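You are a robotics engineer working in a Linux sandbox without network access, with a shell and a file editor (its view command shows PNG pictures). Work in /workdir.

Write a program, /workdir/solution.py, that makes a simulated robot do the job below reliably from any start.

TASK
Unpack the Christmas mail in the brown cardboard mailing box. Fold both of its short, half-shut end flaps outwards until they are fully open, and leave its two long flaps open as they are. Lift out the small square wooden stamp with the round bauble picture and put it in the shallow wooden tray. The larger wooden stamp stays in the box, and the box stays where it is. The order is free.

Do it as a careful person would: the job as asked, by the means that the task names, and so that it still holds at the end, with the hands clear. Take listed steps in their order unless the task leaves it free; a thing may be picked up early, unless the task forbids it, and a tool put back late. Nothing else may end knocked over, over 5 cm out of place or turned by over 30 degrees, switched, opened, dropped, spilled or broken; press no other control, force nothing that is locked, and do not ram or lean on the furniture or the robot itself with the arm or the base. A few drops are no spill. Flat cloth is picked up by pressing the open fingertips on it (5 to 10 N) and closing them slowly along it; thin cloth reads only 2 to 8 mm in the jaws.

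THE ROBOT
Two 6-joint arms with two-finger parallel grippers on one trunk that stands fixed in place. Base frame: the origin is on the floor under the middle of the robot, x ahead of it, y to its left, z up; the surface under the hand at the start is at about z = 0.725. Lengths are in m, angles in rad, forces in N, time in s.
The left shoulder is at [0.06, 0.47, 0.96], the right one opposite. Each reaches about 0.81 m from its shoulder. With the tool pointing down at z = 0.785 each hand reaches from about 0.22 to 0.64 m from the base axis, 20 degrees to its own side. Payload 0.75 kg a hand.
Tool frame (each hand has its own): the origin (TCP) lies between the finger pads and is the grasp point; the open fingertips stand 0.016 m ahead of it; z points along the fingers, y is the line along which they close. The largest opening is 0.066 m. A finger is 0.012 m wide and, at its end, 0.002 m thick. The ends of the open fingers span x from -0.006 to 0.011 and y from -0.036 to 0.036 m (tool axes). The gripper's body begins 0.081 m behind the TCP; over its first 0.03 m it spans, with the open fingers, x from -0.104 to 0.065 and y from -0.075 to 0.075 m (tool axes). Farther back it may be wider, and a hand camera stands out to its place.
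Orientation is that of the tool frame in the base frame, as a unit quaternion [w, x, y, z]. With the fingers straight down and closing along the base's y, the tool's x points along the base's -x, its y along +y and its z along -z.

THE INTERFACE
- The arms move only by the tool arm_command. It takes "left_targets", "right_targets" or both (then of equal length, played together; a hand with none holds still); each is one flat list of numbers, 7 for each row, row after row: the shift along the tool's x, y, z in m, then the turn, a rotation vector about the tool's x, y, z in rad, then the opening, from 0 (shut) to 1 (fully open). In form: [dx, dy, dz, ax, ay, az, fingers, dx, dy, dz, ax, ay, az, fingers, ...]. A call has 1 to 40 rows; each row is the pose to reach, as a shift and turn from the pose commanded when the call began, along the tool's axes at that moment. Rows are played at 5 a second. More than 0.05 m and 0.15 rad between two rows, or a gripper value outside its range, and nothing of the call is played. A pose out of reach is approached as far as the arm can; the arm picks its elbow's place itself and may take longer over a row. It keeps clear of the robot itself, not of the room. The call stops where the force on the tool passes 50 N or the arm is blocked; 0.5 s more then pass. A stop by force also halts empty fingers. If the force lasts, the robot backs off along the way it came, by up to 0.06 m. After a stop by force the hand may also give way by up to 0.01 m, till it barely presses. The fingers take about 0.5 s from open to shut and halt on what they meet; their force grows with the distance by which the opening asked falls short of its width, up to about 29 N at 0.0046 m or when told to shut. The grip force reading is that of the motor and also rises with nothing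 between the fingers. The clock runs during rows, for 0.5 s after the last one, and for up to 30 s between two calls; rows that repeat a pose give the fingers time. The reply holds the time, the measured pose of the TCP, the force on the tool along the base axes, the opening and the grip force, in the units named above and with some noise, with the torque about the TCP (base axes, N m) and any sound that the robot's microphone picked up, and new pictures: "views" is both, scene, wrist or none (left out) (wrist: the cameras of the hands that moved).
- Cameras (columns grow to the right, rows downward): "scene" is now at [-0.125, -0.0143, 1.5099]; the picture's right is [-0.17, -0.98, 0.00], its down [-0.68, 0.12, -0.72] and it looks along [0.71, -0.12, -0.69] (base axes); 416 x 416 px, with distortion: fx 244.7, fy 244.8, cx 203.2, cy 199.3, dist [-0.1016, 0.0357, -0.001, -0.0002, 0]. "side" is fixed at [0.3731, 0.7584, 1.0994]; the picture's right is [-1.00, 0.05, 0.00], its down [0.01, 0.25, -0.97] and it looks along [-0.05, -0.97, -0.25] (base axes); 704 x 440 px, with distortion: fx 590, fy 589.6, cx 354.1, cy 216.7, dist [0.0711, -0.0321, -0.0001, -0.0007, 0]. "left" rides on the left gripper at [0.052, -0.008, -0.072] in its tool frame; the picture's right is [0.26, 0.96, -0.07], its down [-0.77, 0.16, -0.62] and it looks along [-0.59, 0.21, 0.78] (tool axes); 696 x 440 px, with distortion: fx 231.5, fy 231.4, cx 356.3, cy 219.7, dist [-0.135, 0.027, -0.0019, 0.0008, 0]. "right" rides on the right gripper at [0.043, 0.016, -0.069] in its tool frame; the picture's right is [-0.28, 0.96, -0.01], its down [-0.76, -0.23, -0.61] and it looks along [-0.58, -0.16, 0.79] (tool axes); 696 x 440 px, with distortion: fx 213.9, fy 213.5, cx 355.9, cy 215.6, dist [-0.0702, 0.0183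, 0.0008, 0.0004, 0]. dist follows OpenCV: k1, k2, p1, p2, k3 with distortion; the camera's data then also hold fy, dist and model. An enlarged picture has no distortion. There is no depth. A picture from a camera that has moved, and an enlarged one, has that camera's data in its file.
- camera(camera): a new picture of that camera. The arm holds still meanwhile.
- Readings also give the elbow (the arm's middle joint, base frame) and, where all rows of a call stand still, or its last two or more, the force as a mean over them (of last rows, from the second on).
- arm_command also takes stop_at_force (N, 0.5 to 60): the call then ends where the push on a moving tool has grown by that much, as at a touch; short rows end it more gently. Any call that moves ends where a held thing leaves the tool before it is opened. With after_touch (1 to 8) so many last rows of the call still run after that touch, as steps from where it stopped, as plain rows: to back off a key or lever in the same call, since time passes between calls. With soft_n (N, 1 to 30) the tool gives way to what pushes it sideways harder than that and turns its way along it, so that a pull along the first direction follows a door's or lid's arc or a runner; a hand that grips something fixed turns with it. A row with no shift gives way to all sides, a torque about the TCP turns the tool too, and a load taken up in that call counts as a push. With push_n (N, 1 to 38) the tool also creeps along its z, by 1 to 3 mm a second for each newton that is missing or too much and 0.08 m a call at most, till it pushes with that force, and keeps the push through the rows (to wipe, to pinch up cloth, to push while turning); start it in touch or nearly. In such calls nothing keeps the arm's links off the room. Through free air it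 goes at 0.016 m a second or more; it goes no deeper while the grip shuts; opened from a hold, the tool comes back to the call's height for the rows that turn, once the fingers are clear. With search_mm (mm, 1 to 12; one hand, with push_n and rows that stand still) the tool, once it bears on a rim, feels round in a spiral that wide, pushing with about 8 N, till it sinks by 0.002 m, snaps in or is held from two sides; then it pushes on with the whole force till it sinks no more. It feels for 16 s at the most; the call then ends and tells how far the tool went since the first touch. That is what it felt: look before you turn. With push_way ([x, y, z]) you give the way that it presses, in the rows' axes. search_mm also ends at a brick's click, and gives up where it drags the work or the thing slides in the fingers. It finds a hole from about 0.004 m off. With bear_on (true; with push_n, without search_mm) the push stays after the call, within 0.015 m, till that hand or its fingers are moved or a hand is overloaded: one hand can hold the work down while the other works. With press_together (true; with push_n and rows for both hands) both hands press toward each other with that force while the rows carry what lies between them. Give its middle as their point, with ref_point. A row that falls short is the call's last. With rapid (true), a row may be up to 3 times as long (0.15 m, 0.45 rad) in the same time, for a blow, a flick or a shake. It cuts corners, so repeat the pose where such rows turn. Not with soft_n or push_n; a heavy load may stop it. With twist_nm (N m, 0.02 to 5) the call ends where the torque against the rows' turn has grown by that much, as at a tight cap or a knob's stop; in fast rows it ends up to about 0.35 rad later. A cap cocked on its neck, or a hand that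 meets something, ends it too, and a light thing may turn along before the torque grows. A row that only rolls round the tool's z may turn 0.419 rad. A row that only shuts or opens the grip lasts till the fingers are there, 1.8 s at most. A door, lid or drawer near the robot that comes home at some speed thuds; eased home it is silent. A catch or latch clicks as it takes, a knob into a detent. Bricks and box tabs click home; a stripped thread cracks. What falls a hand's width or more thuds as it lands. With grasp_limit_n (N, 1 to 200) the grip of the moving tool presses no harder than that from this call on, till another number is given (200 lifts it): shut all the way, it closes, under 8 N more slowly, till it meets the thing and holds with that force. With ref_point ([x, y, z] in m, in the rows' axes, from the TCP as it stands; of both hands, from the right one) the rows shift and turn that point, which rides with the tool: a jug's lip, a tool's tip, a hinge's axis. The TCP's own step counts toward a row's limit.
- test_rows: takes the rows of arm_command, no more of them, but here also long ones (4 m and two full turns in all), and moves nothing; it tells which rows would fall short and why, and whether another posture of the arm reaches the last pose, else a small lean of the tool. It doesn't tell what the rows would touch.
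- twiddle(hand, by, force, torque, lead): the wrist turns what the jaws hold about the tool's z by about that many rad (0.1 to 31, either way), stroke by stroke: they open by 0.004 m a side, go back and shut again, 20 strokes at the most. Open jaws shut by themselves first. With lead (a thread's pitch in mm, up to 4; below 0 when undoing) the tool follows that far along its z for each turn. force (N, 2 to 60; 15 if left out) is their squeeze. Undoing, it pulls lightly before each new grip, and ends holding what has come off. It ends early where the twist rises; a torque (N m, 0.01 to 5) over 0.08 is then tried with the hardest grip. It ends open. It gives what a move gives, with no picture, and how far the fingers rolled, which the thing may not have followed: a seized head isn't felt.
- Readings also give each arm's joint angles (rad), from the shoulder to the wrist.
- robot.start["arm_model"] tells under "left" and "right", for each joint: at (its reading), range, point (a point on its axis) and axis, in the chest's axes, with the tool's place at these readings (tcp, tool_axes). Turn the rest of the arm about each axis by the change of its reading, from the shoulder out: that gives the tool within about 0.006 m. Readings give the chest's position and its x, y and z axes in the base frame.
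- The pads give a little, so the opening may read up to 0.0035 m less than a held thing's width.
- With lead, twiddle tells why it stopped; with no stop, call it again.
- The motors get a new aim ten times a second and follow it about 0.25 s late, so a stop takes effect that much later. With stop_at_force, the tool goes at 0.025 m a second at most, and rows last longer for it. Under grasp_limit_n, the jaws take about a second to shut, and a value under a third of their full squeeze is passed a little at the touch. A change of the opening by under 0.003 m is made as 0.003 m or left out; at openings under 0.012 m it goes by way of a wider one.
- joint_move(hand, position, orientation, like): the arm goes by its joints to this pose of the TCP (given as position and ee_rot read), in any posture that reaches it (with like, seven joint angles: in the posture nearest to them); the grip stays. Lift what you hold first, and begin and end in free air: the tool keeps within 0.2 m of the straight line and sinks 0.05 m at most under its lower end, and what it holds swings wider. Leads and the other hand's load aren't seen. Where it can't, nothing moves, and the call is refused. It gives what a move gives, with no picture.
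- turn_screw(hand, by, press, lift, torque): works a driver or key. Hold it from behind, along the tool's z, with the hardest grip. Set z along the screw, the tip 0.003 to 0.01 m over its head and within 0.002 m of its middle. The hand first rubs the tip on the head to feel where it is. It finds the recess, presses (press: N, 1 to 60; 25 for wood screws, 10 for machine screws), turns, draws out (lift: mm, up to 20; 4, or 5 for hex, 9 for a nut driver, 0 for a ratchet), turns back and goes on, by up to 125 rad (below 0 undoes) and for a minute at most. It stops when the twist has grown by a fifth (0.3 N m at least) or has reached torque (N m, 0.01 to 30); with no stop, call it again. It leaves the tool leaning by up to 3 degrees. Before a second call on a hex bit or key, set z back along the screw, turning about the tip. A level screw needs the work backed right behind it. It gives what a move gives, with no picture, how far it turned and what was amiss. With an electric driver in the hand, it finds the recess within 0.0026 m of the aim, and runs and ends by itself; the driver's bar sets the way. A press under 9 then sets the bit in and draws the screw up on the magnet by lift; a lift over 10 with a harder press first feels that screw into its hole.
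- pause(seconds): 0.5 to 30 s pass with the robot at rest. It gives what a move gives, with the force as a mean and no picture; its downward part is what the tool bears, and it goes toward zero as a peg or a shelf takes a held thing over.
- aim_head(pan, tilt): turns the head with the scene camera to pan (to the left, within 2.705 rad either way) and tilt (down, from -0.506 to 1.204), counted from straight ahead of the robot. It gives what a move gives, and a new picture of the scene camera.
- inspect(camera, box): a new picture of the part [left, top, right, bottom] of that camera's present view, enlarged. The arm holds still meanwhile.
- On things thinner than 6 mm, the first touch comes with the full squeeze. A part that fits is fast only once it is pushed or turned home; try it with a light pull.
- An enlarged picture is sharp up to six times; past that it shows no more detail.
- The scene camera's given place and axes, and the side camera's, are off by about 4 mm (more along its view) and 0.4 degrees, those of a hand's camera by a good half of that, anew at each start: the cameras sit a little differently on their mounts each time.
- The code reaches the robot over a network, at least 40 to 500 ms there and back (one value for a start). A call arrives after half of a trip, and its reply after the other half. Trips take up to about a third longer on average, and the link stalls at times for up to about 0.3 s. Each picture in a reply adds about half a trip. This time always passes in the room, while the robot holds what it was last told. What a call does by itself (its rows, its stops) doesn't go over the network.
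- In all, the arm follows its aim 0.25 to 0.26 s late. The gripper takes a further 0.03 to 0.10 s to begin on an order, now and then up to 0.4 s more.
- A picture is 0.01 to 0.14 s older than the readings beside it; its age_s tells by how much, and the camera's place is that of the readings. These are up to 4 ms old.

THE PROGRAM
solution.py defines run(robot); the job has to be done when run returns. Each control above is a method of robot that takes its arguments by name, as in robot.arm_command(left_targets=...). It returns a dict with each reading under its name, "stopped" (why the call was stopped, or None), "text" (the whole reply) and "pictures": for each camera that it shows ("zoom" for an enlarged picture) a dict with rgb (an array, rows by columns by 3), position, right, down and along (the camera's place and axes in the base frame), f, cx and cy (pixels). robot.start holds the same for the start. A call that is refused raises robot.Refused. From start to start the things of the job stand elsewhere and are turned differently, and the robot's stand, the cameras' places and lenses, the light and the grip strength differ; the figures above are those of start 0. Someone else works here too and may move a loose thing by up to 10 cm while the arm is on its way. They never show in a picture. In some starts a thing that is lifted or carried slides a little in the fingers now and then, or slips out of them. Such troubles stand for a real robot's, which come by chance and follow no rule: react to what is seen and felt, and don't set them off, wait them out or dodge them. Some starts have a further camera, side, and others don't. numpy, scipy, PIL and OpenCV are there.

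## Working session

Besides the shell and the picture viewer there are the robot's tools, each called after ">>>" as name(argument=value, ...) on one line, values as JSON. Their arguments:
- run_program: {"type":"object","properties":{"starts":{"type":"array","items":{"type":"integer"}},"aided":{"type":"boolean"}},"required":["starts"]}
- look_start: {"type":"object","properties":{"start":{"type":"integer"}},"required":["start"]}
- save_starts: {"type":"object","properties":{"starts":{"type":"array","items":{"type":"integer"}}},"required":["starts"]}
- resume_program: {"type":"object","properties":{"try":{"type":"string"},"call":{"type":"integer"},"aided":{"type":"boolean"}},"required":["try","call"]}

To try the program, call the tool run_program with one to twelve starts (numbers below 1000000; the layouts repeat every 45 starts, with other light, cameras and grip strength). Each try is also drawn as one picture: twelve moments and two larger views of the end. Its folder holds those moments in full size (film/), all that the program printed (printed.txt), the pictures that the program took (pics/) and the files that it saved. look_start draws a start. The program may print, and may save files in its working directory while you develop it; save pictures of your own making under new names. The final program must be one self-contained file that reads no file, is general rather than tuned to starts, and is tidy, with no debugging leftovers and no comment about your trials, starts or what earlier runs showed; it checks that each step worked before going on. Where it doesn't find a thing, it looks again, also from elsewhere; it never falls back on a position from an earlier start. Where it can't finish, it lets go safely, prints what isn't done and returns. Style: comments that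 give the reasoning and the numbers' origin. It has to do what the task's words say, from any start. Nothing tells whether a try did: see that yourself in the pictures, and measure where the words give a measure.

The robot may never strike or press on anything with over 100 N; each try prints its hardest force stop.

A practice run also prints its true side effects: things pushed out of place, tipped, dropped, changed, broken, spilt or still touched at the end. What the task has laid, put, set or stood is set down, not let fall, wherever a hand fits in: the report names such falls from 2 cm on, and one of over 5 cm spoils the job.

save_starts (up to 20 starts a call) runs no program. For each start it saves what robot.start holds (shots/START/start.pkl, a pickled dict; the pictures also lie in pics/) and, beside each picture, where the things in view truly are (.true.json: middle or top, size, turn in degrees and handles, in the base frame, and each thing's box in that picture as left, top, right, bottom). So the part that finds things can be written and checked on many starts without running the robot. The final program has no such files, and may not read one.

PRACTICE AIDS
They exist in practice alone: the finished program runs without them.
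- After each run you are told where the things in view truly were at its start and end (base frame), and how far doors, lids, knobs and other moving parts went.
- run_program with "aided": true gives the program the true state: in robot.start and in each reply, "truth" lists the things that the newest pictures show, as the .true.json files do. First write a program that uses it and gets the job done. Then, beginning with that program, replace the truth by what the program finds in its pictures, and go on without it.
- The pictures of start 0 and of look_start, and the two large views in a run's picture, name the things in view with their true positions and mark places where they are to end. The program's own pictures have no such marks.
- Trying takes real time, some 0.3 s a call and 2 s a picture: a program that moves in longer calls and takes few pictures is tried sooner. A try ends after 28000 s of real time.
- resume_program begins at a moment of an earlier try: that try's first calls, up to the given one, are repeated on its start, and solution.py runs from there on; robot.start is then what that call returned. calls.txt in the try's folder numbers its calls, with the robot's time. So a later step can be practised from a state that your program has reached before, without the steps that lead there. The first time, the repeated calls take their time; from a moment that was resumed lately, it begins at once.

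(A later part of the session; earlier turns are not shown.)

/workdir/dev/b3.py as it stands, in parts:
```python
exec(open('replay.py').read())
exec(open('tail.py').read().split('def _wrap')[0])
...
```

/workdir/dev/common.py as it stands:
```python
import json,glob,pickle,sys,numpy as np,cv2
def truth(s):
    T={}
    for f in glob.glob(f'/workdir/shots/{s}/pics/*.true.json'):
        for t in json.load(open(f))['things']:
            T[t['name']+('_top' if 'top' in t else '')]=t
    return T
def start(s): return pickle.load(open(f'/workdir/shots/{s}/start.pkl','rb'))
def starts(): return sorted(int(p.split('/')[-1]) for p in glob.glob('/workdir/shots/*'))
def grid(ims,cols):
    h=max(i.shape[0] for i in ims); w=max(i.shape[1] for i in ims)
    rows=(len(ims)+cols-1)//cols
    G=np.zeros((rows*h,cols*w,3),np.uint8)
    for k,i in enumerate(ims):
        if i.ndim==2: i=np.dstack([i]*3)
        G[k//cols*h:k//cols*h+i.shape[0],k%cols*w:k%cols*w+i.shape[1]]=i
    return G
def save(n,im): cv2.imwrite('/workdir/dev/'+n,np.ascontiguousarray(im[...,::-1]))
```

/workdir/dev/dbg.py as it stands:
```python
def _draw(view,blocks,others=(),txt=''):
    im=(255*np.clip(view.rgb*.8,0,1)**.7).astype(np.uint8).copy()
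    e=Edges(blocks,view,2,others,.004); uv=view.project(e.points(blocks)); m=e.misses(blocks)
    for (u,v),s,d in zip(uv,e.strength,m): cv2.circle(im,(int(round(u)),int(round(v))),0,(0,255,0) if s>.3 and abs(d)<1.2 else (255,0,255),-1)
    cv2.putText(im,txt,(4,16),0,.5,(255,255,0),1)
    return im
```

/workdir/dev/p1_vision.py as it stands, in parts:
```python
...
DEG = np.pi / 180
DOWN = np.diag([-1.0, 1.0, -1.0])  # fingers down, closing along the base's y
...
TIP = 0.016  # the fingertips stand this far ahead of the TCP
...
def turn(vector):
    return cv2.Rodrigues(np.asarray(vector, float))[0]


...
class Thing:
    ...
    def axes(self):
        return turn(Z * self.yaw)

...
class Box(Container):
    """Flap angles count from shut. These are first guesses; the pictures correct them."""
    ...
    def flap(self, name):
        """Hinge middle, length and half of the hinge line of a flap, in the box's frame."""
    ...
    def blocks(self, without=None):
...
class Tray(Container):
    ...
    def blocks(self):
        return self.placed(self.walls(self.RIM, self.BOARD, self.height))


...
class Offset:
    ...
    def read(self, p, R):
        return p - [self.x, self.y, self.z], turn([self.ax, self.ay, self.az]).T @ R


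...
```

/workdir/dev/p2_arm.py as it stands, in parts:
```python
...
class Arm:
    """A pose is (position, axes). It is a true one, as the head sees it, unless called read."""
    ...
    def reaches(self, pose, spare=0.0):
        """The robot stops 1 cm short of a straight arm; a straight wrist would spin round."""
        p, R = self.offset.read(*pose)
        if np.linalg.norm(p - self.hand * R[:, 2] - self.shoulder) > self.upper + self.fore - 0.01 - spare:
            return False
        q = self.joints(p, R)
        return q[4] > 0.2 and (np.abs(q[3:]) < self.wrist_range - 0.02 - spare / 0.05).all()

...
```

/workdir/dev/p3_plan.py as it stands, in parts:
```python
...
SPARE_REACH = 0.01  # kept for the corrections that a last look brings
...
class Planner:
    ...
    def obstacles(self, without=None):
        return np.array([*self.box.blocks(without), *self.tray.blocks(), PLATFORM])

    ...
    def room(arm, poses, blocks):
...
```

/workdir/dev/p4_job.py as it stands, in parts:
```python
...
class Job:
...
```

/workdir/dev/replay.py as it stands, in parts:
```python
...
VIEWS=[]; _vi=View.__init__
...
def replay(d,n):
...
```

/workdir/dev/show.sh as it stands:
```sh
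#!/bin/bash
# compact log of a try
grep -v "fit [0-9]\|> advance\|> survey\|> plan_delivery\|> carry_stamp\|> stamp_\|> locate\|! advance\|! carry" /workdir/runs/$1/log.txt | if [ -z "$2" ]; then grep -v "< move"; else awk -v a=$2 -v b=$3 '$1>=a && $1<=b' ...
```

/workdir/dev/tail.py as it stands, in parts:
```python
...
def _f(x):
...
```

```bash
cd /workdir/dev; ./show.sh 012_start104 | grep check_places | cut -c1-200 | sed 's/tray(.*) TRUE/ TRUE/'; echo; ./show.sh 012_start110 | grep "check_places\|search_table" | sed 's/tray(.*) TRUE/ TRUE/' | head -20; python3 - <<'E'
from common import *
T=truth(14)
for k,v in T.items():
    if 'mailing' in k or 'ginger' in k: print(v)
for f in ('p1_vision.py','p2_arm.py'): exec(open(f).read())
class Rb: pass
rb=Rb(); rb.start=start(14); a=Arm(rb,'left'); print(a.upper,a.fore,a.hand,a.wrist_range,a.shoulder)
E
```

```text
 6 < check_places True 0.96 0.96 box(0.582 0.124 0.755 y9.2 0.366 0.140 0.077 L30 R31 F115 B100) TRUE [30.0, 30.0] 5s
 31 < check_places False 0.61 0.95 box(0.532 0.120 0.806 y10.0 0.341 0.129 0.073 L108 R31 F116 B99) TRUE [65.0, 30.0] 2s
 35 < check_places True 0.96 0.96 box(0.524 0.164 0.806 y10.0 0.341 0.129 0.073 L65 R31 F116 B99) TRUE [65.0, 30.0] 3s
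 51 < check_places False 0.58 0.96 box(0.524 0.164 0.806 y10.2 0.341 0.129 0.073 L126 R30 F116 B99) TRUE [70.5, 29.9] 2s
 55 < check_places True 0.96 0.96 box(0.516 0.210 0.806 y10.2 0.341 0.129 0.073 L71 R30 F116 B99) TRUE [70.5, 29.9] 3s
 71 < check_places False 0.60 0.96 box(0.516 0.210 0.806 y10.5 0.341 0.129 0.073 L127 R42 F116 B99) TRUE [75.6, 29.9] 2s
 75 < check_places True 0.94 0.96 box(0.508 0.251 0.806 y10.5 0.341 0.129 0.073 L76 R30 F116 B99) TRUE [75.6, 29.9] 3s
 91 < check_places False 0.57 0.96 box(0.509 0.253 0.806 y10.8 0.341 0.129 0.073 L129 R50 F116 B99) TRUE [79.1, 29.9] 2s
 95 < check_places True 0.92 0.96 box(0.502 0.290 0.806 y10.8 0.341 0.129 0.073 L80 R30 F116 B99) TRUE [79.1, 29.9] 3s
111 < check_places False 0.55 0.96 box(0.502 0.291 0.806 y10.8 0.341 0.129 0.073 L129 R136 F116 B99) TRUE [82.5, 29.9] 2s
115 < check_places True 0.92 0.95 box(0.495 0.323 0.806 y10.8 0.341 0.129 0.073 L83 R29 F116 B99) TRUE [82.5, 29.9] 3s
131 < check_places False 0.55 0.96 box(0.495 0.326 0.806 y10.8 0.341 0.129 0.073 L128 R133 F116 B99) TRUE [84.6, 29.8] 2s
135 < check_places True 0.95 0.96 box(0.490 0.355 0.806 y10.9 0.341 0.129 0.073 L85 R29 F116 B99) TRUE [84.6, 29.8] 2s
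151 < check_places False 0.58 0.96 box(0.490 0.361 0.806 y10.8 0.341 0.129 0.073 L126 R142 F116 B99) TRUE [86.8, 29.8] 2s
155 < check_places True 0.95 0.96 box(0.485 0.387 0.806 y10.7 0.341 0.129 0.073 L88 R0 F116 B99) TRUE [86.8, 29.8] 2s
171 < check_places False 0.57 0.95 box(0.484 0.394 0.806 y11.1 0.341 0.129 0.073 L124 R151 F116 B99) TRUE [88.5, 29.8] 2s
175 < check_places True 0.95 0.96 box(0.480 0.416 0.806 y11.1 0.341 0.129 0.073 L89 R6 F116 B99) TRUE [88.5, 29.8] 2s
191 < check_places False 0.57 0.96 box(0.479 0.422 0.806 y11.2 0.341 0.129 0.073 L129 R180 F116 B99) TRUE [89.5, 29.7] 2s
195 < check_places True 0.93 0.95 box(0.475 0.444 0.806 y11.2 0.341 0.129 0.073 L91 R10 F116 B99) TRUE [89.5, 29.7] 2s

 2 > search_table .
 4 < search_table [box(0.538 0.084 0.758 y-4.4 0.376 0.143 0.075 L30 R30 F115 B100) tray(0.422 -0.290 y-12.8 0.321 0.201 0.030)] 3s
 6 < check_places True 0.93 0.89 box(0.537 0.083 0.758 y-4.4 0.377 0.143 0.076 L29 R30 F115 B100) TRUE [30.0, 30.0] 3s
 31 < check_places True 0.93 0.89 box(0.514 0.086 0.783 y-4.5 0.363 0.137 0.075 L128 R29 F117 B98) TRUE [123.7, 30.0] 2s
 47 < check_places False 0.60 0.87 box(0.516 0.086 0.783 y-4.8 0.363 0.137 0.075 L80 R129 F117 B98) TRUE [123.7, 86.1] 2s
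 47 > search_table .
 49 < search_table [box(0.517 0.068 0.783 y-5.0 0.322 0.140 0.069 L80 R129 F115 B100) tray(0.403 -0.280 y-12.9 0.310 0.194 0.030)] 3s
 51 < check_places False 0.61 0.85 box(0.515 0.073 0.783 y-4.8 0.363 0.137 0.075 L92 R113 F117 B98) TRUE [123.7, 86.1] 3s
 53 < check_places False 0.61 0.87 box(0.515 0.074 0.783 y-4.8 0.363 0.137 0.075 L91 R114 F117 B98) TRUE [123.7, 86.1] 3s
 53 > search_table .
 55 < search_table [box(0.366 -0.247 0.783 y-13.0 0.259 0.108 0.058 L91 R114 F115 B100) tray(0.596 0.048 y-4.8 0.396 0.301 0.013)] 3s
 57 < check_places False 0.38 0.14 box(0.379 -0.250 0.783 y-12.9 0.363 0.137 0.075 L24 R51 F117 B98) TRUE [123.7, 86.1] 3s
 59 < check_places False 0.39 0.26 box(0.379 -0.250 0.783 y-12.9 0.363 0.137 0.075 L23 R48 F117 B98) TRUE [123.7, 86.1] 3s
 59 > search_table .
 61 < search_table [box(0.515 0.046 0.783 y-4.8 0.366 0.141 0.068 L23 R48 F115 B100) tray(0.403 -0.280 y-12.9 0.310 0.194 0.030)] 3s
 63 < check_places False 0.70 0.86 box(0.512 0.043 0.783 y-4.8 0.363 0.137 0.075 L138 R85 F117 B98) TRUE [123.7, 86.1] 4s
 65 < check_places True 0.83 0.87 box(0.512 0.047 0.783 y-4.8 0.363 0.137 0.075 L128 R86 F117 B98) TRUE [123.7, 86.1] 3s
 87 < check_places True 0.86 0.85 box(0.512 0.044 0.783 y-5.0 0.363 0.137 0.075 L128 R129 F117 B98) TRUE [123.7, 127.0] 2s
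118 < check_places True 0.86 0.85 box(0.512 0.045 0.783 y-5.0 0.363 0.137 0.075 L127 R129 F117 B98) TRUE [123.7, 127.0] 2s
145 < check_places True 0.86 0.85 box(0.512 0.045 0.783 y-5.0 0.363 0.137 0.075 L127 R129 F117 B98) TRUE [123.7, 127.0] 2s
{'name': 'mailing box left flap', 'centre': [0.505, 0.254, 0.891], 'handles': [[0.508, 0.233, 0.904]], 'moves': 'turns', 'axis': [-0.99, -0.16, 0.0], 'pivot': [0.501, 0.278, 0.877], 'now': 30.0, 'shut_open': [0.0, 112.0]}
{'name': 'mailing box right flap', 'centre': [0.551, -0.031, 0.891], 'handles': [[0.548, -0.01, 0.904]], 'moves': 'turns', 'axis': [0.99, 0.16, 0.0], 'pivot': [0.555, -0.055, 0.877], 'now': 30.0, 'shut_open': [0.0, 106.0]}
{'name': 'mailing box front flap', 'centre': [0.452, 0.099, 0.908], 'handles': [[0.441, 0.097, 0.932]], 'moves': 'turns', 'axis': [0.16, -0.99, 0.0], 'pivot': [0.466, 0.101, 0.881], 'now': 116.0, 'shut_open': [0.0, 116.0]}
{'name': 'mailing box', 'centre': [0.528, 0.112, 0.844], 'size': [0.341, 0.129, 0.073], 'yaw': -81.0, 'tilt': 0, 'foot_top_z': [0.807, 0.88], 'box': [24, 139, 155, 164]}
{'name': 'gingerbread stamp', 'centre': [0.528, 0.112, 0.824], 'size': [0.088, 0.072, 0.026], 'yaw': -81.0, 'tilt': 0, 'foot_top_z': [0.811, 0.837]}
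{'name': 'mailing box back flap', 'centre': [0.595, 0.123, 0.911], 'handles': [[0.599, 0.123, 0.937]], 'moves': 'turns', 'axis': [-0.16, 0.99, 0.0], 'pivot': [0.59, 0.122, 0.881], 'now': 99.0, 'shut_open': [0.0, 99.0]}
0.30580238717184666 0.3000104498180021 0.1996670478571765 [3.05433 2.19911 3.05433] [0.06   0.4699 0.9599]
```

View /workdir/runs/012_start104/film.png

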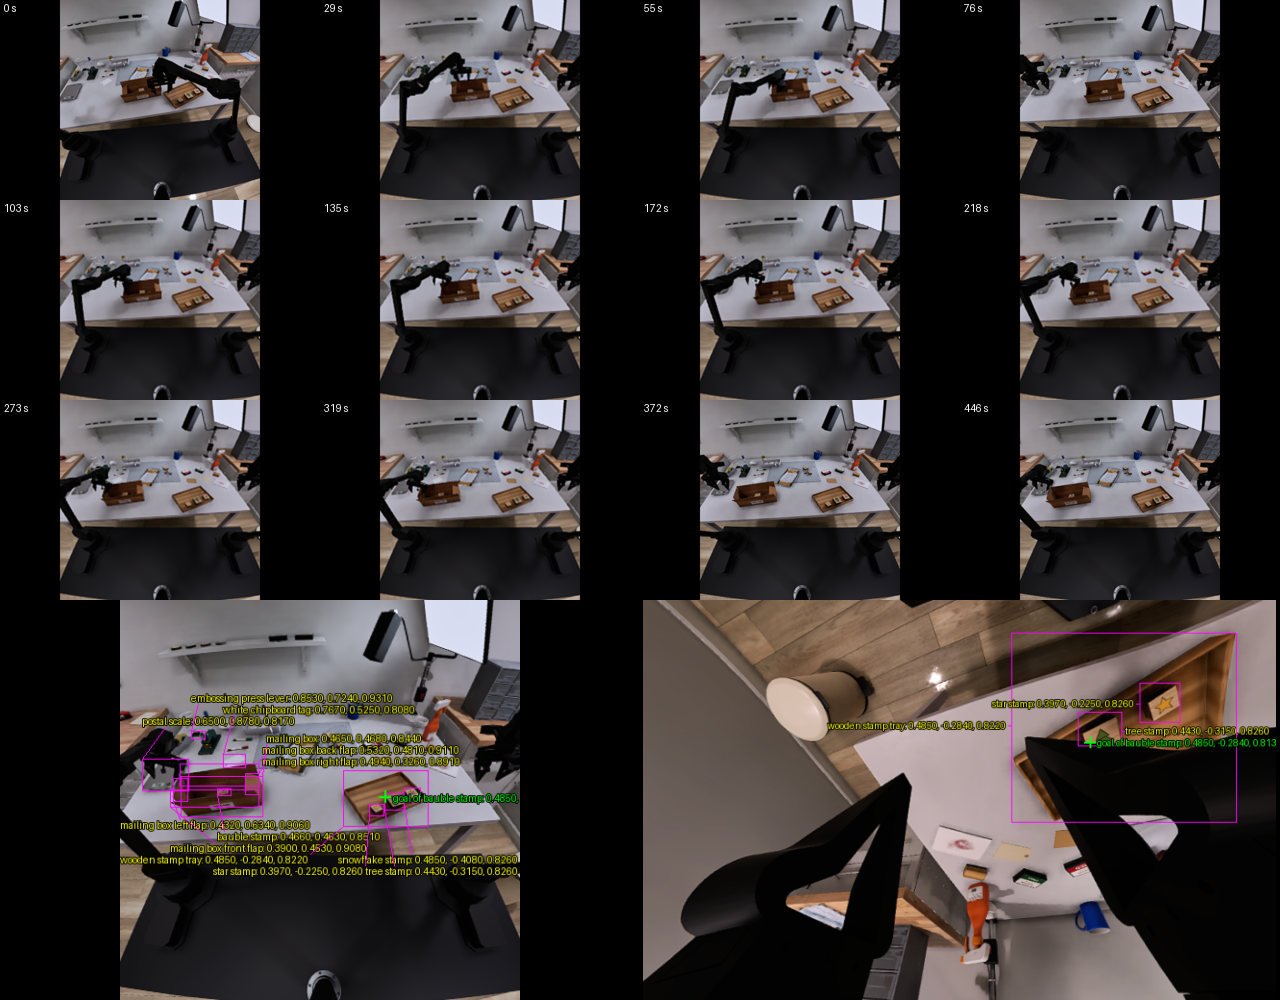

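```bash
cd /workdir/dev && cat > c1.py <<'E'
from common import *
import time
for f in ('p1_vision.py','p2_arm.py','p3_plan.py'): exec(open(f).read())
np.set_printoptions(suppress=True,linewidth=200,precision=3)
class Rb: pass
def pose_at(box,name,phi,lean,shift,overlap=0.028):
    out=Box.OUTWARD[name]; hinge,L,_=box.flap(name)
    R=box.axes@turn(X*out[1]*(np.pi/2-phi))@turn(-Y*lean)@DOWN
    tip=hinge+(L-overlap)*(Z*np.sin(phi)-out*np.cos(phi))+X*shift
    return box.place+box.axes@tip-R@[0.002,0,TIP],R
PH=np.arange(50,131,5)
for s in map(int,sys.argv[1:]):
    rb=Rb(); rb.start=start(s); T=truth(s); L,R=Arm(rb,'left'),Arm(rb,'right')
    b=T['mailing box']; t=T['wooden stamp tray']
    box=Box(*b['centre'][:2],b['foot_top_z'][0],(b['yaw']+90)*DEG,*b['size'])
    tray=Tray(*t['centre'][:2],t['foot_top_z'][0],(t['yaw']+90)*DEG,*t['size'])
    P=Planner(box,tray); o='%2d'%s
    for name,arm in (('left',L),('right',L),('right',R)):
        line=''
        for phi in PH:
            c='.'
            for k,lean in enumerate(np.arange(0,50,8)):
                if any(arm.reaches(ps,SPARE_REACH) and P.room(arm,[ps],P.obstacles(name))>0.006 for ps in [pose_at(box,name,phi*DEG,lean*DEG,sh) for sh in (0,-.012,.012,-.024,.024)]):
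                    c=str(k); break
            line+=c
        o+=' | '+line
    print(o,flush=True)
E
(python3 c1.py $(seq 0 22) > o1.txt & python3 c1.py $(seq 23 44) > o2.txt; wait); echo "     5 6 7 8 9 0 1 2 3   5 6 7 8 9 0 1 2 3   5 6 7 8 9 0 1 2 3"; cat o1.txt o2.txt
```

```text
     5 6 7 8 9 0 1 2 3   5 6 7 8 9 0 1 2 3   5 6 7 8 9 0 1 2 3
 0 | 00000000000000000 | 00001234......... | ...32100000000000
 1 | 00000000000000000 | 00011245......... | .....432100000000
 2 | 00000000000000000 | 0000000123456.... | ......32110000000
 3 | 00000000000000000 | 0000001123456.... | .......5432110000
 4 | 00000000000000000 | 2223.4........... | ......43321000000
 5 | 00000000000000000 | 01112345......... | .......4211000000
 6 | 00000000000000000 | 0000012335....... | .....321000000000
 7 | 00000000000000000 | 000124........... | .....321100000000
 8 | 00000000000000000 | 0000001234.6..... | .......3210000000
 9 | 00000000000000000 | 00000122345...... | .....432100000000
10 | 00000000000000000 | 0000123345....... | .....432100000000
11 | 00000000000000000 | 000000001123456.. | ...........432211
12 | 00000000000000000 | 000012........... | .....432211000000
13 | 00000000000000000 | 011234........... | .....432100000000
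14 | 00000000000000000 | 2................ | ......43322211000
15 | 00000000000000000 | 00000000012346... | .......4321100000
16 | 00000000000000000 | 000000112334456.. | .........43100000
17 | 00000000000000000 | 0000012235....... | .......5322100000
18 | 00000000000000000 | 011234........... | .......5443211000
19 | 00000000000000000 | 000012345........ | .......5433211000
20 | 00000000000000000 | 33............... | ...33210000000000
21 | 00000000000000000 | 000112345........ | .....321000000000
22 | 00000000000000000 | 112.............. | ......43322111000
23 | 00000000000000000 | 00123............ | .....432211000000
24 | 00000000000000000 | 1223.4........... | .....432110000000
25 | 00000000000000000 | 0123............. | .....332110000000
26 | 00000000000000000 | 001122345........ | .........54321100
27 | 00000000000000000 | 0000000012344566. | .......4321000000
28 | 00000000000000000 | 00012345......... | .......5433221000
29 | 00000000000000000 | 00000124......... | .....432110000000
30 | .2110000000000000 | ................. | .....432110000000
31 | 00000000000000000 | 000124........... | ...32100000000000
32 | 00000000000000000 | 112.............. | .....433221100000
33 | 00000000000000000 | 00000000001234456 | .......4210000000
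34 | 00000000000000000 | 000000123456..... | .....321000000000
35 | 00000000000000000 | 00000122345.6.... | .......4321000000
36 | 00000000000000000 | 000000123........ | .....432110000000
37 | 00000000000000000 | 00000000123456... | .........43221100
38 | 00000000000000000 | 0001122344566.... | .........54321000
39 | 00000000000000000 | 00011234......... | ........432211000
40 | 00000000000000000 | 0000011233456.... | .......4310000000
41 | 00000000000000000 | 0000122345....... | .....210000000000
42 | 00000000000000000 | 0000011235....... | .......5432211000
43 | 00000000000000000 | 000000112345..... | .......4210000000
44 | 00000000000000000 | 0000000123456.... | ..........4322111
```

```bash
cd /workdir/dev && grep -A7 "> calibrate" ../runs/012_start131/log.txt | sed 's/  */ /g; s/box(.*)//' | cut -c1-120; for s in 95 122; do grep -B4 "! move" ../runs/012_start$s/log.txt | grep -v "< fit" | sed 's/  */ /g' | cut -c1-170; done; ./show.sh 012_start94 | grep "grip\|!\|sight\|locate"; for d in ../runs/012_*; do echo $d $(grep "< look" $d/log.txt | sed 's/.*)box//; s/ tray /\//; s/ [0-9]*s$//' | tr '\n' ' '); done
```

```text
 79 > calibrate . right
 80 < move None right [ 0.356 -0.338 1.043] err [-0. -3. -1.] 3s
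 83 < move None right [ 0.329 -0.121 1.043] err [ 2. -0. -1.] 2s
 85 < fit 0.362 2 0s
 85 < fit 0.379 2 0s
 85 < fit 0.363 2 0s
 85 < fit 0.361 2 0s
 85 < fit 0.391 3 0s
--
 90 > calibrate . right
 91 < move None right [ 0.356 -0.338 1.043] err [-1. -2. 0.] 3s
 94 < move None right [ 0.329 -0.121 1.043] err [ 4. 0. -2.] 2s
 96 < fit 0.303 2 1s
 96 < fit 0.379 2 0s
 96 < fit 0.354 2 1s
 96 < fit 0.356 2 1s
 96 < fit 0.417 3 0s
--
101 > calibrate . right
102 < move None right [ 0.356 -0.338 1.043] err [-2. -3. -1.] 4s
105 < move None right [ 0.329 -0.121 1.043] err [ 2. 0. -1.] 2s
107 < fit 0.344 2 1s
107 < fit 0.282 2 0s
107 < fit 0.345 2 0s
107 < fit 0.345 2 0s
107 < fit 0.827 3 0s
 31 < flap plan(left 0.0191 [0.527 0.005 0.832] z[-0.064 -0.64 -0.766] []) 0s
 32 < move None left [0.527 0.005 0.906] err [ -0. 3. -13.] 4s
 34 < look . off(-1 -0 18|-1.3 -3.3 -0.8)box 0.80 tray 0.88 2s
 34 ! move Trouble("a pose is out of the left arm's reach")
 31 < flap plan(left 0.0179 [ 0.512 -0.025 0.93 ] z[ 0.041 -0.558 -0.829] []) 0s
 32 < move None left [ 0.512 -0.025 1.013] err [ 0. 2. -8.] 4s
 34 < look . off(-3 -7 -11|4.5 -4.3 -4.9)box 0.89 tray 0.82 2s
 34 ! move Trouble("a pose is out of the left arm's reach")
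--
 94 < calibrate None off(-7 -1 -6|-2.0 -5.4 4.5) 15s
 95 < move None right [ 0.335 -0.001 1.013] err [-0. 2. 0.] 4s
 97 < look . off(-8 -1 -3|0.5 -4.9 4.3)box 0.88 tray 0.82 2s
 97 ! move Trouble("a pose is out of the right arm's reach")
 54 < locate_stamp Stamp(0.539 0.120 0.861 y352.8 s0.0461) TRUE [0.544, 0.117, 0.843] [0.831, 0.855] [0.046, 0.046, 0.025] [-97.0, 0] 9s
 60 < sight_stamp Stamp(0.539 0.122 0.860 y353.2 s0.0460) TRUE [0.544, 0.117, 0.843] [0.831, 0.855] [0.046, 0.046, 0.025] [-97.0, 0] 0s
 67 < grip left width 0.0446 at [0.544 0.124 0.859] 1s
 68 ! move Trouble('the left arm stopped: stopped in row 13 (left hand): the held thing left the tool; the commanded pose is now the measured one')
 68 ! pick Trouble('the left arm stopped: stopped in row 13 (left hand): the held thing left the tool; the commanded pose is now the measured one')
 70 < grip left width 0.0658 at [0.542 0.121 1.018] 1s
 80 < locate_stamp Stamp(0.549 0.124 0.862 y8.4 s0.0461) TRUE [0.555, 0.121, 0.843] [0.831, 0.855] [0.046, 0.046, 0.025] [-81.0, 0] 10s
 86 < sight_stamp Stamp(0.549 0.125 0.861 y8.1 s0.0459) TRUE [0.555, 0.121, 0.843] [0.831, 0.855] [0.046, 0.046, 0.025] [-81.0, 0] 0s
 89 < grip left width 0.0446 at [0.551 0.127 0.86 ] 1s
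 97 < grip left width 0.0606 at [ 0.336 -0.031 0.835] 1s
 99 < grip left width 0.0658 at [ 0.333 -0.031 1.015] 1s
104 < locate_stamp Stamp(0.335 -0.034 0.832 y300.2 s0.0459) TRUE [0.342, -0.037, 0.814] [0.802, 0.826] [0.046, 0.046, 0.025] [-149.0, 0] 1s
116 < sight_stamp Stamp(0.331 -0.038 0.833 y300.1 s0.0461) TRUE [0.342, -0.037, 0.814] [0.802, 0.826] [0.046, 0.046, 0.025] [-149.0, 0] 0s
122 < grip right width 0.0446 at [ 0.33 -0.037 0.831] 1s
133 < grip right width 0.0606 at [ 0.436 -0.252 0.837] 2s
135 < grip right width 0.0658 at [ 0.434 -0.252 1.017] 1s
140 < locate_stamp Stamp(0.439 -0.244 0.838 y0.3 s0.0459) TRUE [0.447, -0.246, 0.821] [0.808, 0.833] [0.046, 0.046, 0.025] [-89.0, 0] 1s
../runs/012_start104 0.57/0.00 0.93/0.00 0.93/0.00 0.84/0.00 0.76/0.00 0.78/0.00 0.72/0.00 0.68/0.00 0.67/0.00 0.74/0.00
../runs/012_start105 0.87/0.00 0.69/0.68 0.81/0.07 0.94/0.80 0.82/0.98
../runs/012_start110 0.92/0.00 0.65/0.85 0.63/0.93 0.69/0.35 0.63/0.75 0.43/0.62
../runs/012_start112 0.95/0.00 0.91/0.76 0.78/0.00 0.35/0.47 0.98/0.98
../runs/012_start114 0.92/0.00 0.81/0.89 0.85/0.32 0.87/0.76 0.00/0.99
../runs/012_start122 0.75/0.00 0.89/0.82 0.87/0.80 0.79/0.76 0.88/0.82 0.88/0.84 0.97/0.95
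../runs/012_start124 0.89/0.00 0.90/0.69 0.66/0.27 0.03/0.70 0.72/0.98
../runs/012_start131 0.87/0.00 0.82/0.75 0.90/0.00 0.20/0.48 0.91/0.78
../runs/012_start91 0.93/0.00 0.94/0.85 0.88/0.87 0.87/0.72 0.93/0.98
../runs/012_start92 0.90/0.00 0.95/0.81 0.88/0.02 0.92/0.72 0.89/0.96
../runs/012_start94 0.96/0.00 0.60/0.74 0.88/0.00 0.98/0.00 0.91/0.62 0.86/0.78
../runs/012_start95 0.91/0.00 0.80/0.88 0.92/0.89 0.86/0.10 0.90/0.80 0.79/0.90
```

```bash
cd /workdir/dev && python3 - <<'E'
import pickle,numpy as np
for d in ('012_start94','011_start30'):
    st,L=pickle.load(open(f'/workdir/runs/{d}/rec.pkl','rb'))
    for i,(n,k,r) in enumerate(L):
        if r.get('stopped'):
            print(d,i,L[i-1][2]['t'],L[i-1][2]['left_position'],r['t'],r['left_position'],[t for t in r['truth'] if t['name']=='bauble stamp']); print(r['text'][:300]); print([l for l in r['text'].split('\n') if not l.startswith(('left_','right_'))])
E
for d in ../runs/012_*; do echo $d; grep "sight_stamp\|< grip.*width 0.0[345]" $d/log.txt | sed 's/  */ /g; s/< sight_stamp None//; s/< grip None//' | cut -c1-150; done | head -70
```

```text
012_start94 67 140.5 [0.5456, 0.1155, 0.8562] 143.9 [0.5448, 0.1124, 0.9274] [{'name': 'bauble stamp', 'centre': [0.555, 0.121, 0.843], 'size': [0.046, 0.046, 0.025], 'yaw': -81.0, 'tilt': 0, 'foot_top_z': [0.831, 0.855]}]
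t: 143.9
left_position: [0.5448, 0.1124, 0.9274]
left_ee_rot: [0.103, 0.05, 0.993, -0.032]
left_force: [11.7, -8.3, 5.1]
left_torque: [0.2, 0.37, 0.07]
left_grip_width: 0.0
left_grip_force: 25.3
left_joint angles: [0.658, 0.829, 0.0, 0.73, -0.066, 1.379, 0.562]
left_elbow: [0.267, 0.31, 1.1189]
righ
['t: 143.9', "left joints allow a turn about the tool's z of: [3.491, -2.443]", 'chest position: [0.0, 0.0001, 0.9598]', 'chest axes: [[1.0, 0.0, 0.0], [0.0, 1.0, 0.0], [0.0, 0.0, 1.0]]', 'head pan, tilt: [0.0, 0.899]', 'stopped in row 13 (left hand): the held thing left the tool; the commanded pose is now the measured one']
011_start30 66 150.5 [0.5366, 0.0697, 0.7546] 154.8 [0.5328, 0.0691, 0.8435] [{'name': 'bauble stamp', 'centre': [0.538, 0.063, 0.746], 'size': [0.042, 0.042, 0.02], 'yaw': -94.0, 'tilt': 0, 'foot_top_z': [0.736, 0.757]}]
t: 154.8
left_position: [0.5328, 0.0691, 0.8435]
left_ee_rot: [0.069, 0.993, -0.006, 0.094]
left_force: [-16.6, 14.2, -1.5]
left_torque: [-0.07, -0.2, -0.03]
left_grip_width: 0.0
left_grip_force: 18.8
left_joint angles: [0.709, 0.944, 0.0, 0.794, -0.017, 1.169, -2.442]
left_elbow: [0.271, 0.289, 1.0
['t: 154.8', "left joints allow a turn about the tool's z of: [0.524, -5.411]", 'chest position: [0.0, 0.0, 0.9599]', 'chest axes: [[1.0, 0.0, 0.0], [0.0, 1.0, 0.0], [0.0, 0.0, 1.0]]', 'head pan, tilt: [0.002, 0.902]', 'stopped in row 18 (left hand): the held thing left the tool; the commanded pose is now the measured one']
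../runs/012_start104
../runs/012_start105
 60  Stamp(0.420 0.199 0.781 y8.2 s0.0482) TRUE [0.424, 0.202, 0.771] [0.759, 0.784] [0.048, 0.048, 0.025] [-81.0, 0] 0s
 65  left width 0.0473 at [0.422 0.198 0.782] 2s
 92  Stamp(0.293 0.014 0.752 y242.0 s0.0483) TRUE [0.295, 0.015, 0.742] [0.729, 0.754] [0.048, 0.048, 0.025] [150.0, 0] 0s
 95  right width 0.0473 at [0.291 0.016 0.751] 1s
../runs/012_start110
100  Stamp(0.507 0.040 0.832 y355.0 s0.0489) TRUE [0.508, 0.037, 0.827] [0.815, 0.84] [0.047, 0.047, 0.025] [-95.0, 0] 0s
103  left width 0.0462 at [0.498 0.04 0.831] 2s
126  Stamp(0.330 0.003 0.810 y61.6 s0.0482) TRUE [0.322, -0.003, 0.798] [0.786, 0.811] [0.047, 0.047, 0.025] [-29.0, 0] 0s
131  right width 0.0464 at [0.328 0.005 0.812] 2s
../runs/012_start112
 61  Stamp(0.531 0.118 0.844 y5.3 s0.0514) TRUE [0.532, 0.12, 0.832] [0.819, 0.844] [0.051, 0.051, 0.025] [-84.0, 0] 0s
 68  left width 0.0503 at [0.536 0.119 0.844] 2s
 95  Stamp(0.348 0.032 0.817 y298.1 s0.0508) TRUE [0.349, 0.043, 0.803] [0.79, 0.815] [0.051, 0.051, 0.025] [-150.0, 0] 0s
100  right width 0.0496 at [0.347 0.032 0.815] 2s
../runs/012_start114
 60  Stamp(0.528 0.104 0.868 y353.5 s0.0522) TRUE [0.528, 0.104, 0.85] [0.837, 0.862] [0.053, 0.053, 0.025] [-97.0, 0] 0s
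 63  left width 0.0515 at [0.525 0.105 0.865] 1s
 90  Stamp(0.350 -0.073 0.839 y329.3 s0.0524) TRUE [0.348, -0.074, 0.82] [0.808, 0.833] [0.053, 0.053, 0.025] [-121.0, 0] 0s
 93  right width 0.0515 at [ 0.348 -0.071 0.837] 2s
../runs/012_start122
 67  Stamp(0.515 0.094 0.863 y5.4 s0.0492) TRUE [0.517, 0.103, 0.856] [0.845, 0.868] [0.048, 0.048, 0.024] [-86.0, 0] 0s
 71  left width 0.0478 at [0.514 0.096 0.863] 1s
108  Stamp(0.335 -0.004 0.844 y296.0 s0.0471) TRUE [0.337, 0.005, 0.829] [0.817, 0.841] [0.048, 0.048, 0.024] [-153.0, 0] 0s
111  right width 0.0473 at [ 0.335 -0.003 0.842] 1s
../runs/012_start124
 60  Stamp(0.457 0.142 0.831 y357.8 s0.0489) TRUE [0.448, 0.144, 0.825] [0.812, 0.838] [0.045, 0.045, 0.026] [-93.0, 0] 0s
 63  left width 0.0442 at [0.458 0.142 0.833] 2s
 91  Stamp(0.254 -0.003 0.806 y296.4 s0.0463) TRUE [0.258, 0.005, 0.795] [0.782, 0.808] [0.045, 0.045, 0.026] [-152.0, 0] 0s
 97  right width 0.0442 at [ 0.252 -0.007 0.803] 3s
../runs/012_start131
 60  Stamp(0.463 0.098 0.850 y352.2 s0.0497) TRUE [0.456, 0.1, 0.835] [0.823, 0.847] [0.048, 0.048, 0.024] [-97.0, 0] 0s
 63  left width 0.0473 at [0.463 0.098 0.849] 1s
113  Stamp(0.287 0.037 0.825 y209.0 s0.0483) TRUE [0.27, 0.04, 0.807] [0.795, 0.819] [0.048, 0.048, 0.024] [121.0, 0] 0s
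116  right width 0.0473 at [0.289 0.036 0.825] 1s
../runs/012_start91
 60  Stamp(0.488 0.102 0.763 y2.5 s0.0409) TRUE [0.494, 0.103, 0.747] [0.736, 0.758] [0.041, 0.041, 0.022] [-87.0, 0] 0s
 63  left width 0.0405 at [0.491 0.103 0.761] 2s
 72  left width 0.0561 at [ 0.332 -0.003 0.734] 1s
 91  Stamp(0.331 -0.004 0.740 y208.3 s0.0403) TRUE [0.336, -0.005, 0.721] [0.71, 0.732] [0.041, 0.041, 0.022] [119.0, 0] 0s
 94  right width 0.0396 at [ 0.331 -0.002 0.74 ] 1s
106  right width 0.0558 at [ 0.49 -0.319 0.746] 1s
../runs/012_start92
 60  Stamp(0.452 0.155 0.764 y0.8 s0.0428) TRUE [0.457, 0.158, 0.756] [0.745, 0.767] [0.042, 0.042, 0.022] [-90.0, 0] 0s
 63  left width 0.0404 at [0.451 0.156 0.762] 2s
 73  left width 0.0564 at [ 0.308 -0.004 0.736] 1s
 92  Stamp(0.304 -0.006 0.743 y0.5 s0.0407) TRUE [0.313, -0.004, 0.73] [0.719, 0.741] [0.042, 0.042, 0.022] [-90.0, 0] 0s
 95  right width 0.0404 at [ 0.298 -0.006 0.742] 1s
107  right width 0.0564 at [ 0.416 -0.239 0.747] 1s
../runs/012_start94
 60  Stamp(0.539 0.122 0.860 y353.2 s0.0460) TRUE [0.544, 0.117, 0.843] [0.831, 0.855] [0.046, 0.046, 0.025] [-97.0, 0] 0s
 67  left width 0.0446 at [0.544 0.124 0.859] 1s
 86  Stamp(0.549 0.125 0.861 y8.1 s0.0459) TRUE [0.555, 0.121, 0.843] [0.831, 0.855] [0.046, 0.046, 0.025] [-81.0, 0] 0s
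 89  left width 0.0446 at [0.551 0.127 0.86 ] 1s
116  Stamp(0.331 -0.038 0.833 y300.1 s0.0461) TRUE [0.342, -0.037, 0.814] [0.802, 0.826] [0.046, 0.046, 0.025] [-149.0, 0] 0s
122  right width 0.0446 at [ 0.33 -0.037 0.831] 1s
../runs/012_start95
 66  Stamp(0.536 0.107 0.774 y354.3 s0.0404) TRUE [0.537, 0.107, 0.752] [0.741, 0.763] [0.041, 0.041, 0.022] [-96.0, 0] 0s
 71  left width 0.0397 at [0.533 0.108 0.776] 1s
 80  left width 0.0557 at [ 0.375 -0.033 0.749] 1s
 99  Stamp(0.376 -0.036 0.751 y0.1 s0.0393) TRUE [0.377, -0.037, 0.726] [0.715, 0.737] [0.041, 0.041, 0.022] [-90.0, 0] 0s
102  right width 0.0397 at [ 0.375 -0.034 0.751] 1s
113  right width 0.0557 at [ 0.536 -0.207 0.755] 2s
```

```bash
cd /workdir/dev && cat > b4.py <<'E'
# collect all hand looks and calibrations of a run, with the state before them
exec(open('replay.py').read())
import copy
out=[]
lk=Job.look
def look(s,arm,at=None):
    try: return lk(s,arm,at)
    finally: out.append(('look',arm.side,copy.deepcopy((s.box,s.tray,s.calibration[arm],VIEWS[-1]))))
Job.look=look
cb=Job.calibrate
def cal(s,arm):
    t=copy.deepcopy(s.tray)
    try: return cb(s,arm)
    finally: out.append(('cal',arm.side,copy.deepcopy((s.box,t,s.tray_view,s.box_view,VIEWS[-2:]))))
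Job.calibrate=cal
for d in sys.argv[1:]:
    out=[]; d,_,n=d.partition(':'); replay(d,int(n or 999)); pickle.dump(out,open(f'/tmp/looks_{d}.pkl','wb')); VIEWS.clear()
E
(python3 b4.py 012_start131 012_start104:25 012_start110 012_start122 >/dev/null & python3 b4.py 012_start112 012_start94 012_start124 012_start105 >/dev/null; wait)
cat > b5.py <<'E'
exec(open('replay.py').read())
exec(open('tail.py').read().split('def _wrap')[0])
ims=[]
for d,k in (('131',3),('131',6),('112',4),('104',0),('94',1),('124',2),('110',1),('124',4)):
    kind,side,x=pickle.load(open(f'/tmp/looks_012_start{d}.pkl','rb'))[k]
    B=np.array([*x[0].blocks(),*x[1].blocks()])
    for v in (x[4] if kind=='cal' else [x[3]]): ims.append(_draw(v,B,txt=f'{d} {kind} {_f(v.offset)} {_f(x[2])}'))
save('v.png',grid(ims,3))
E
python3 b5.py
```

```text
(no output)
```

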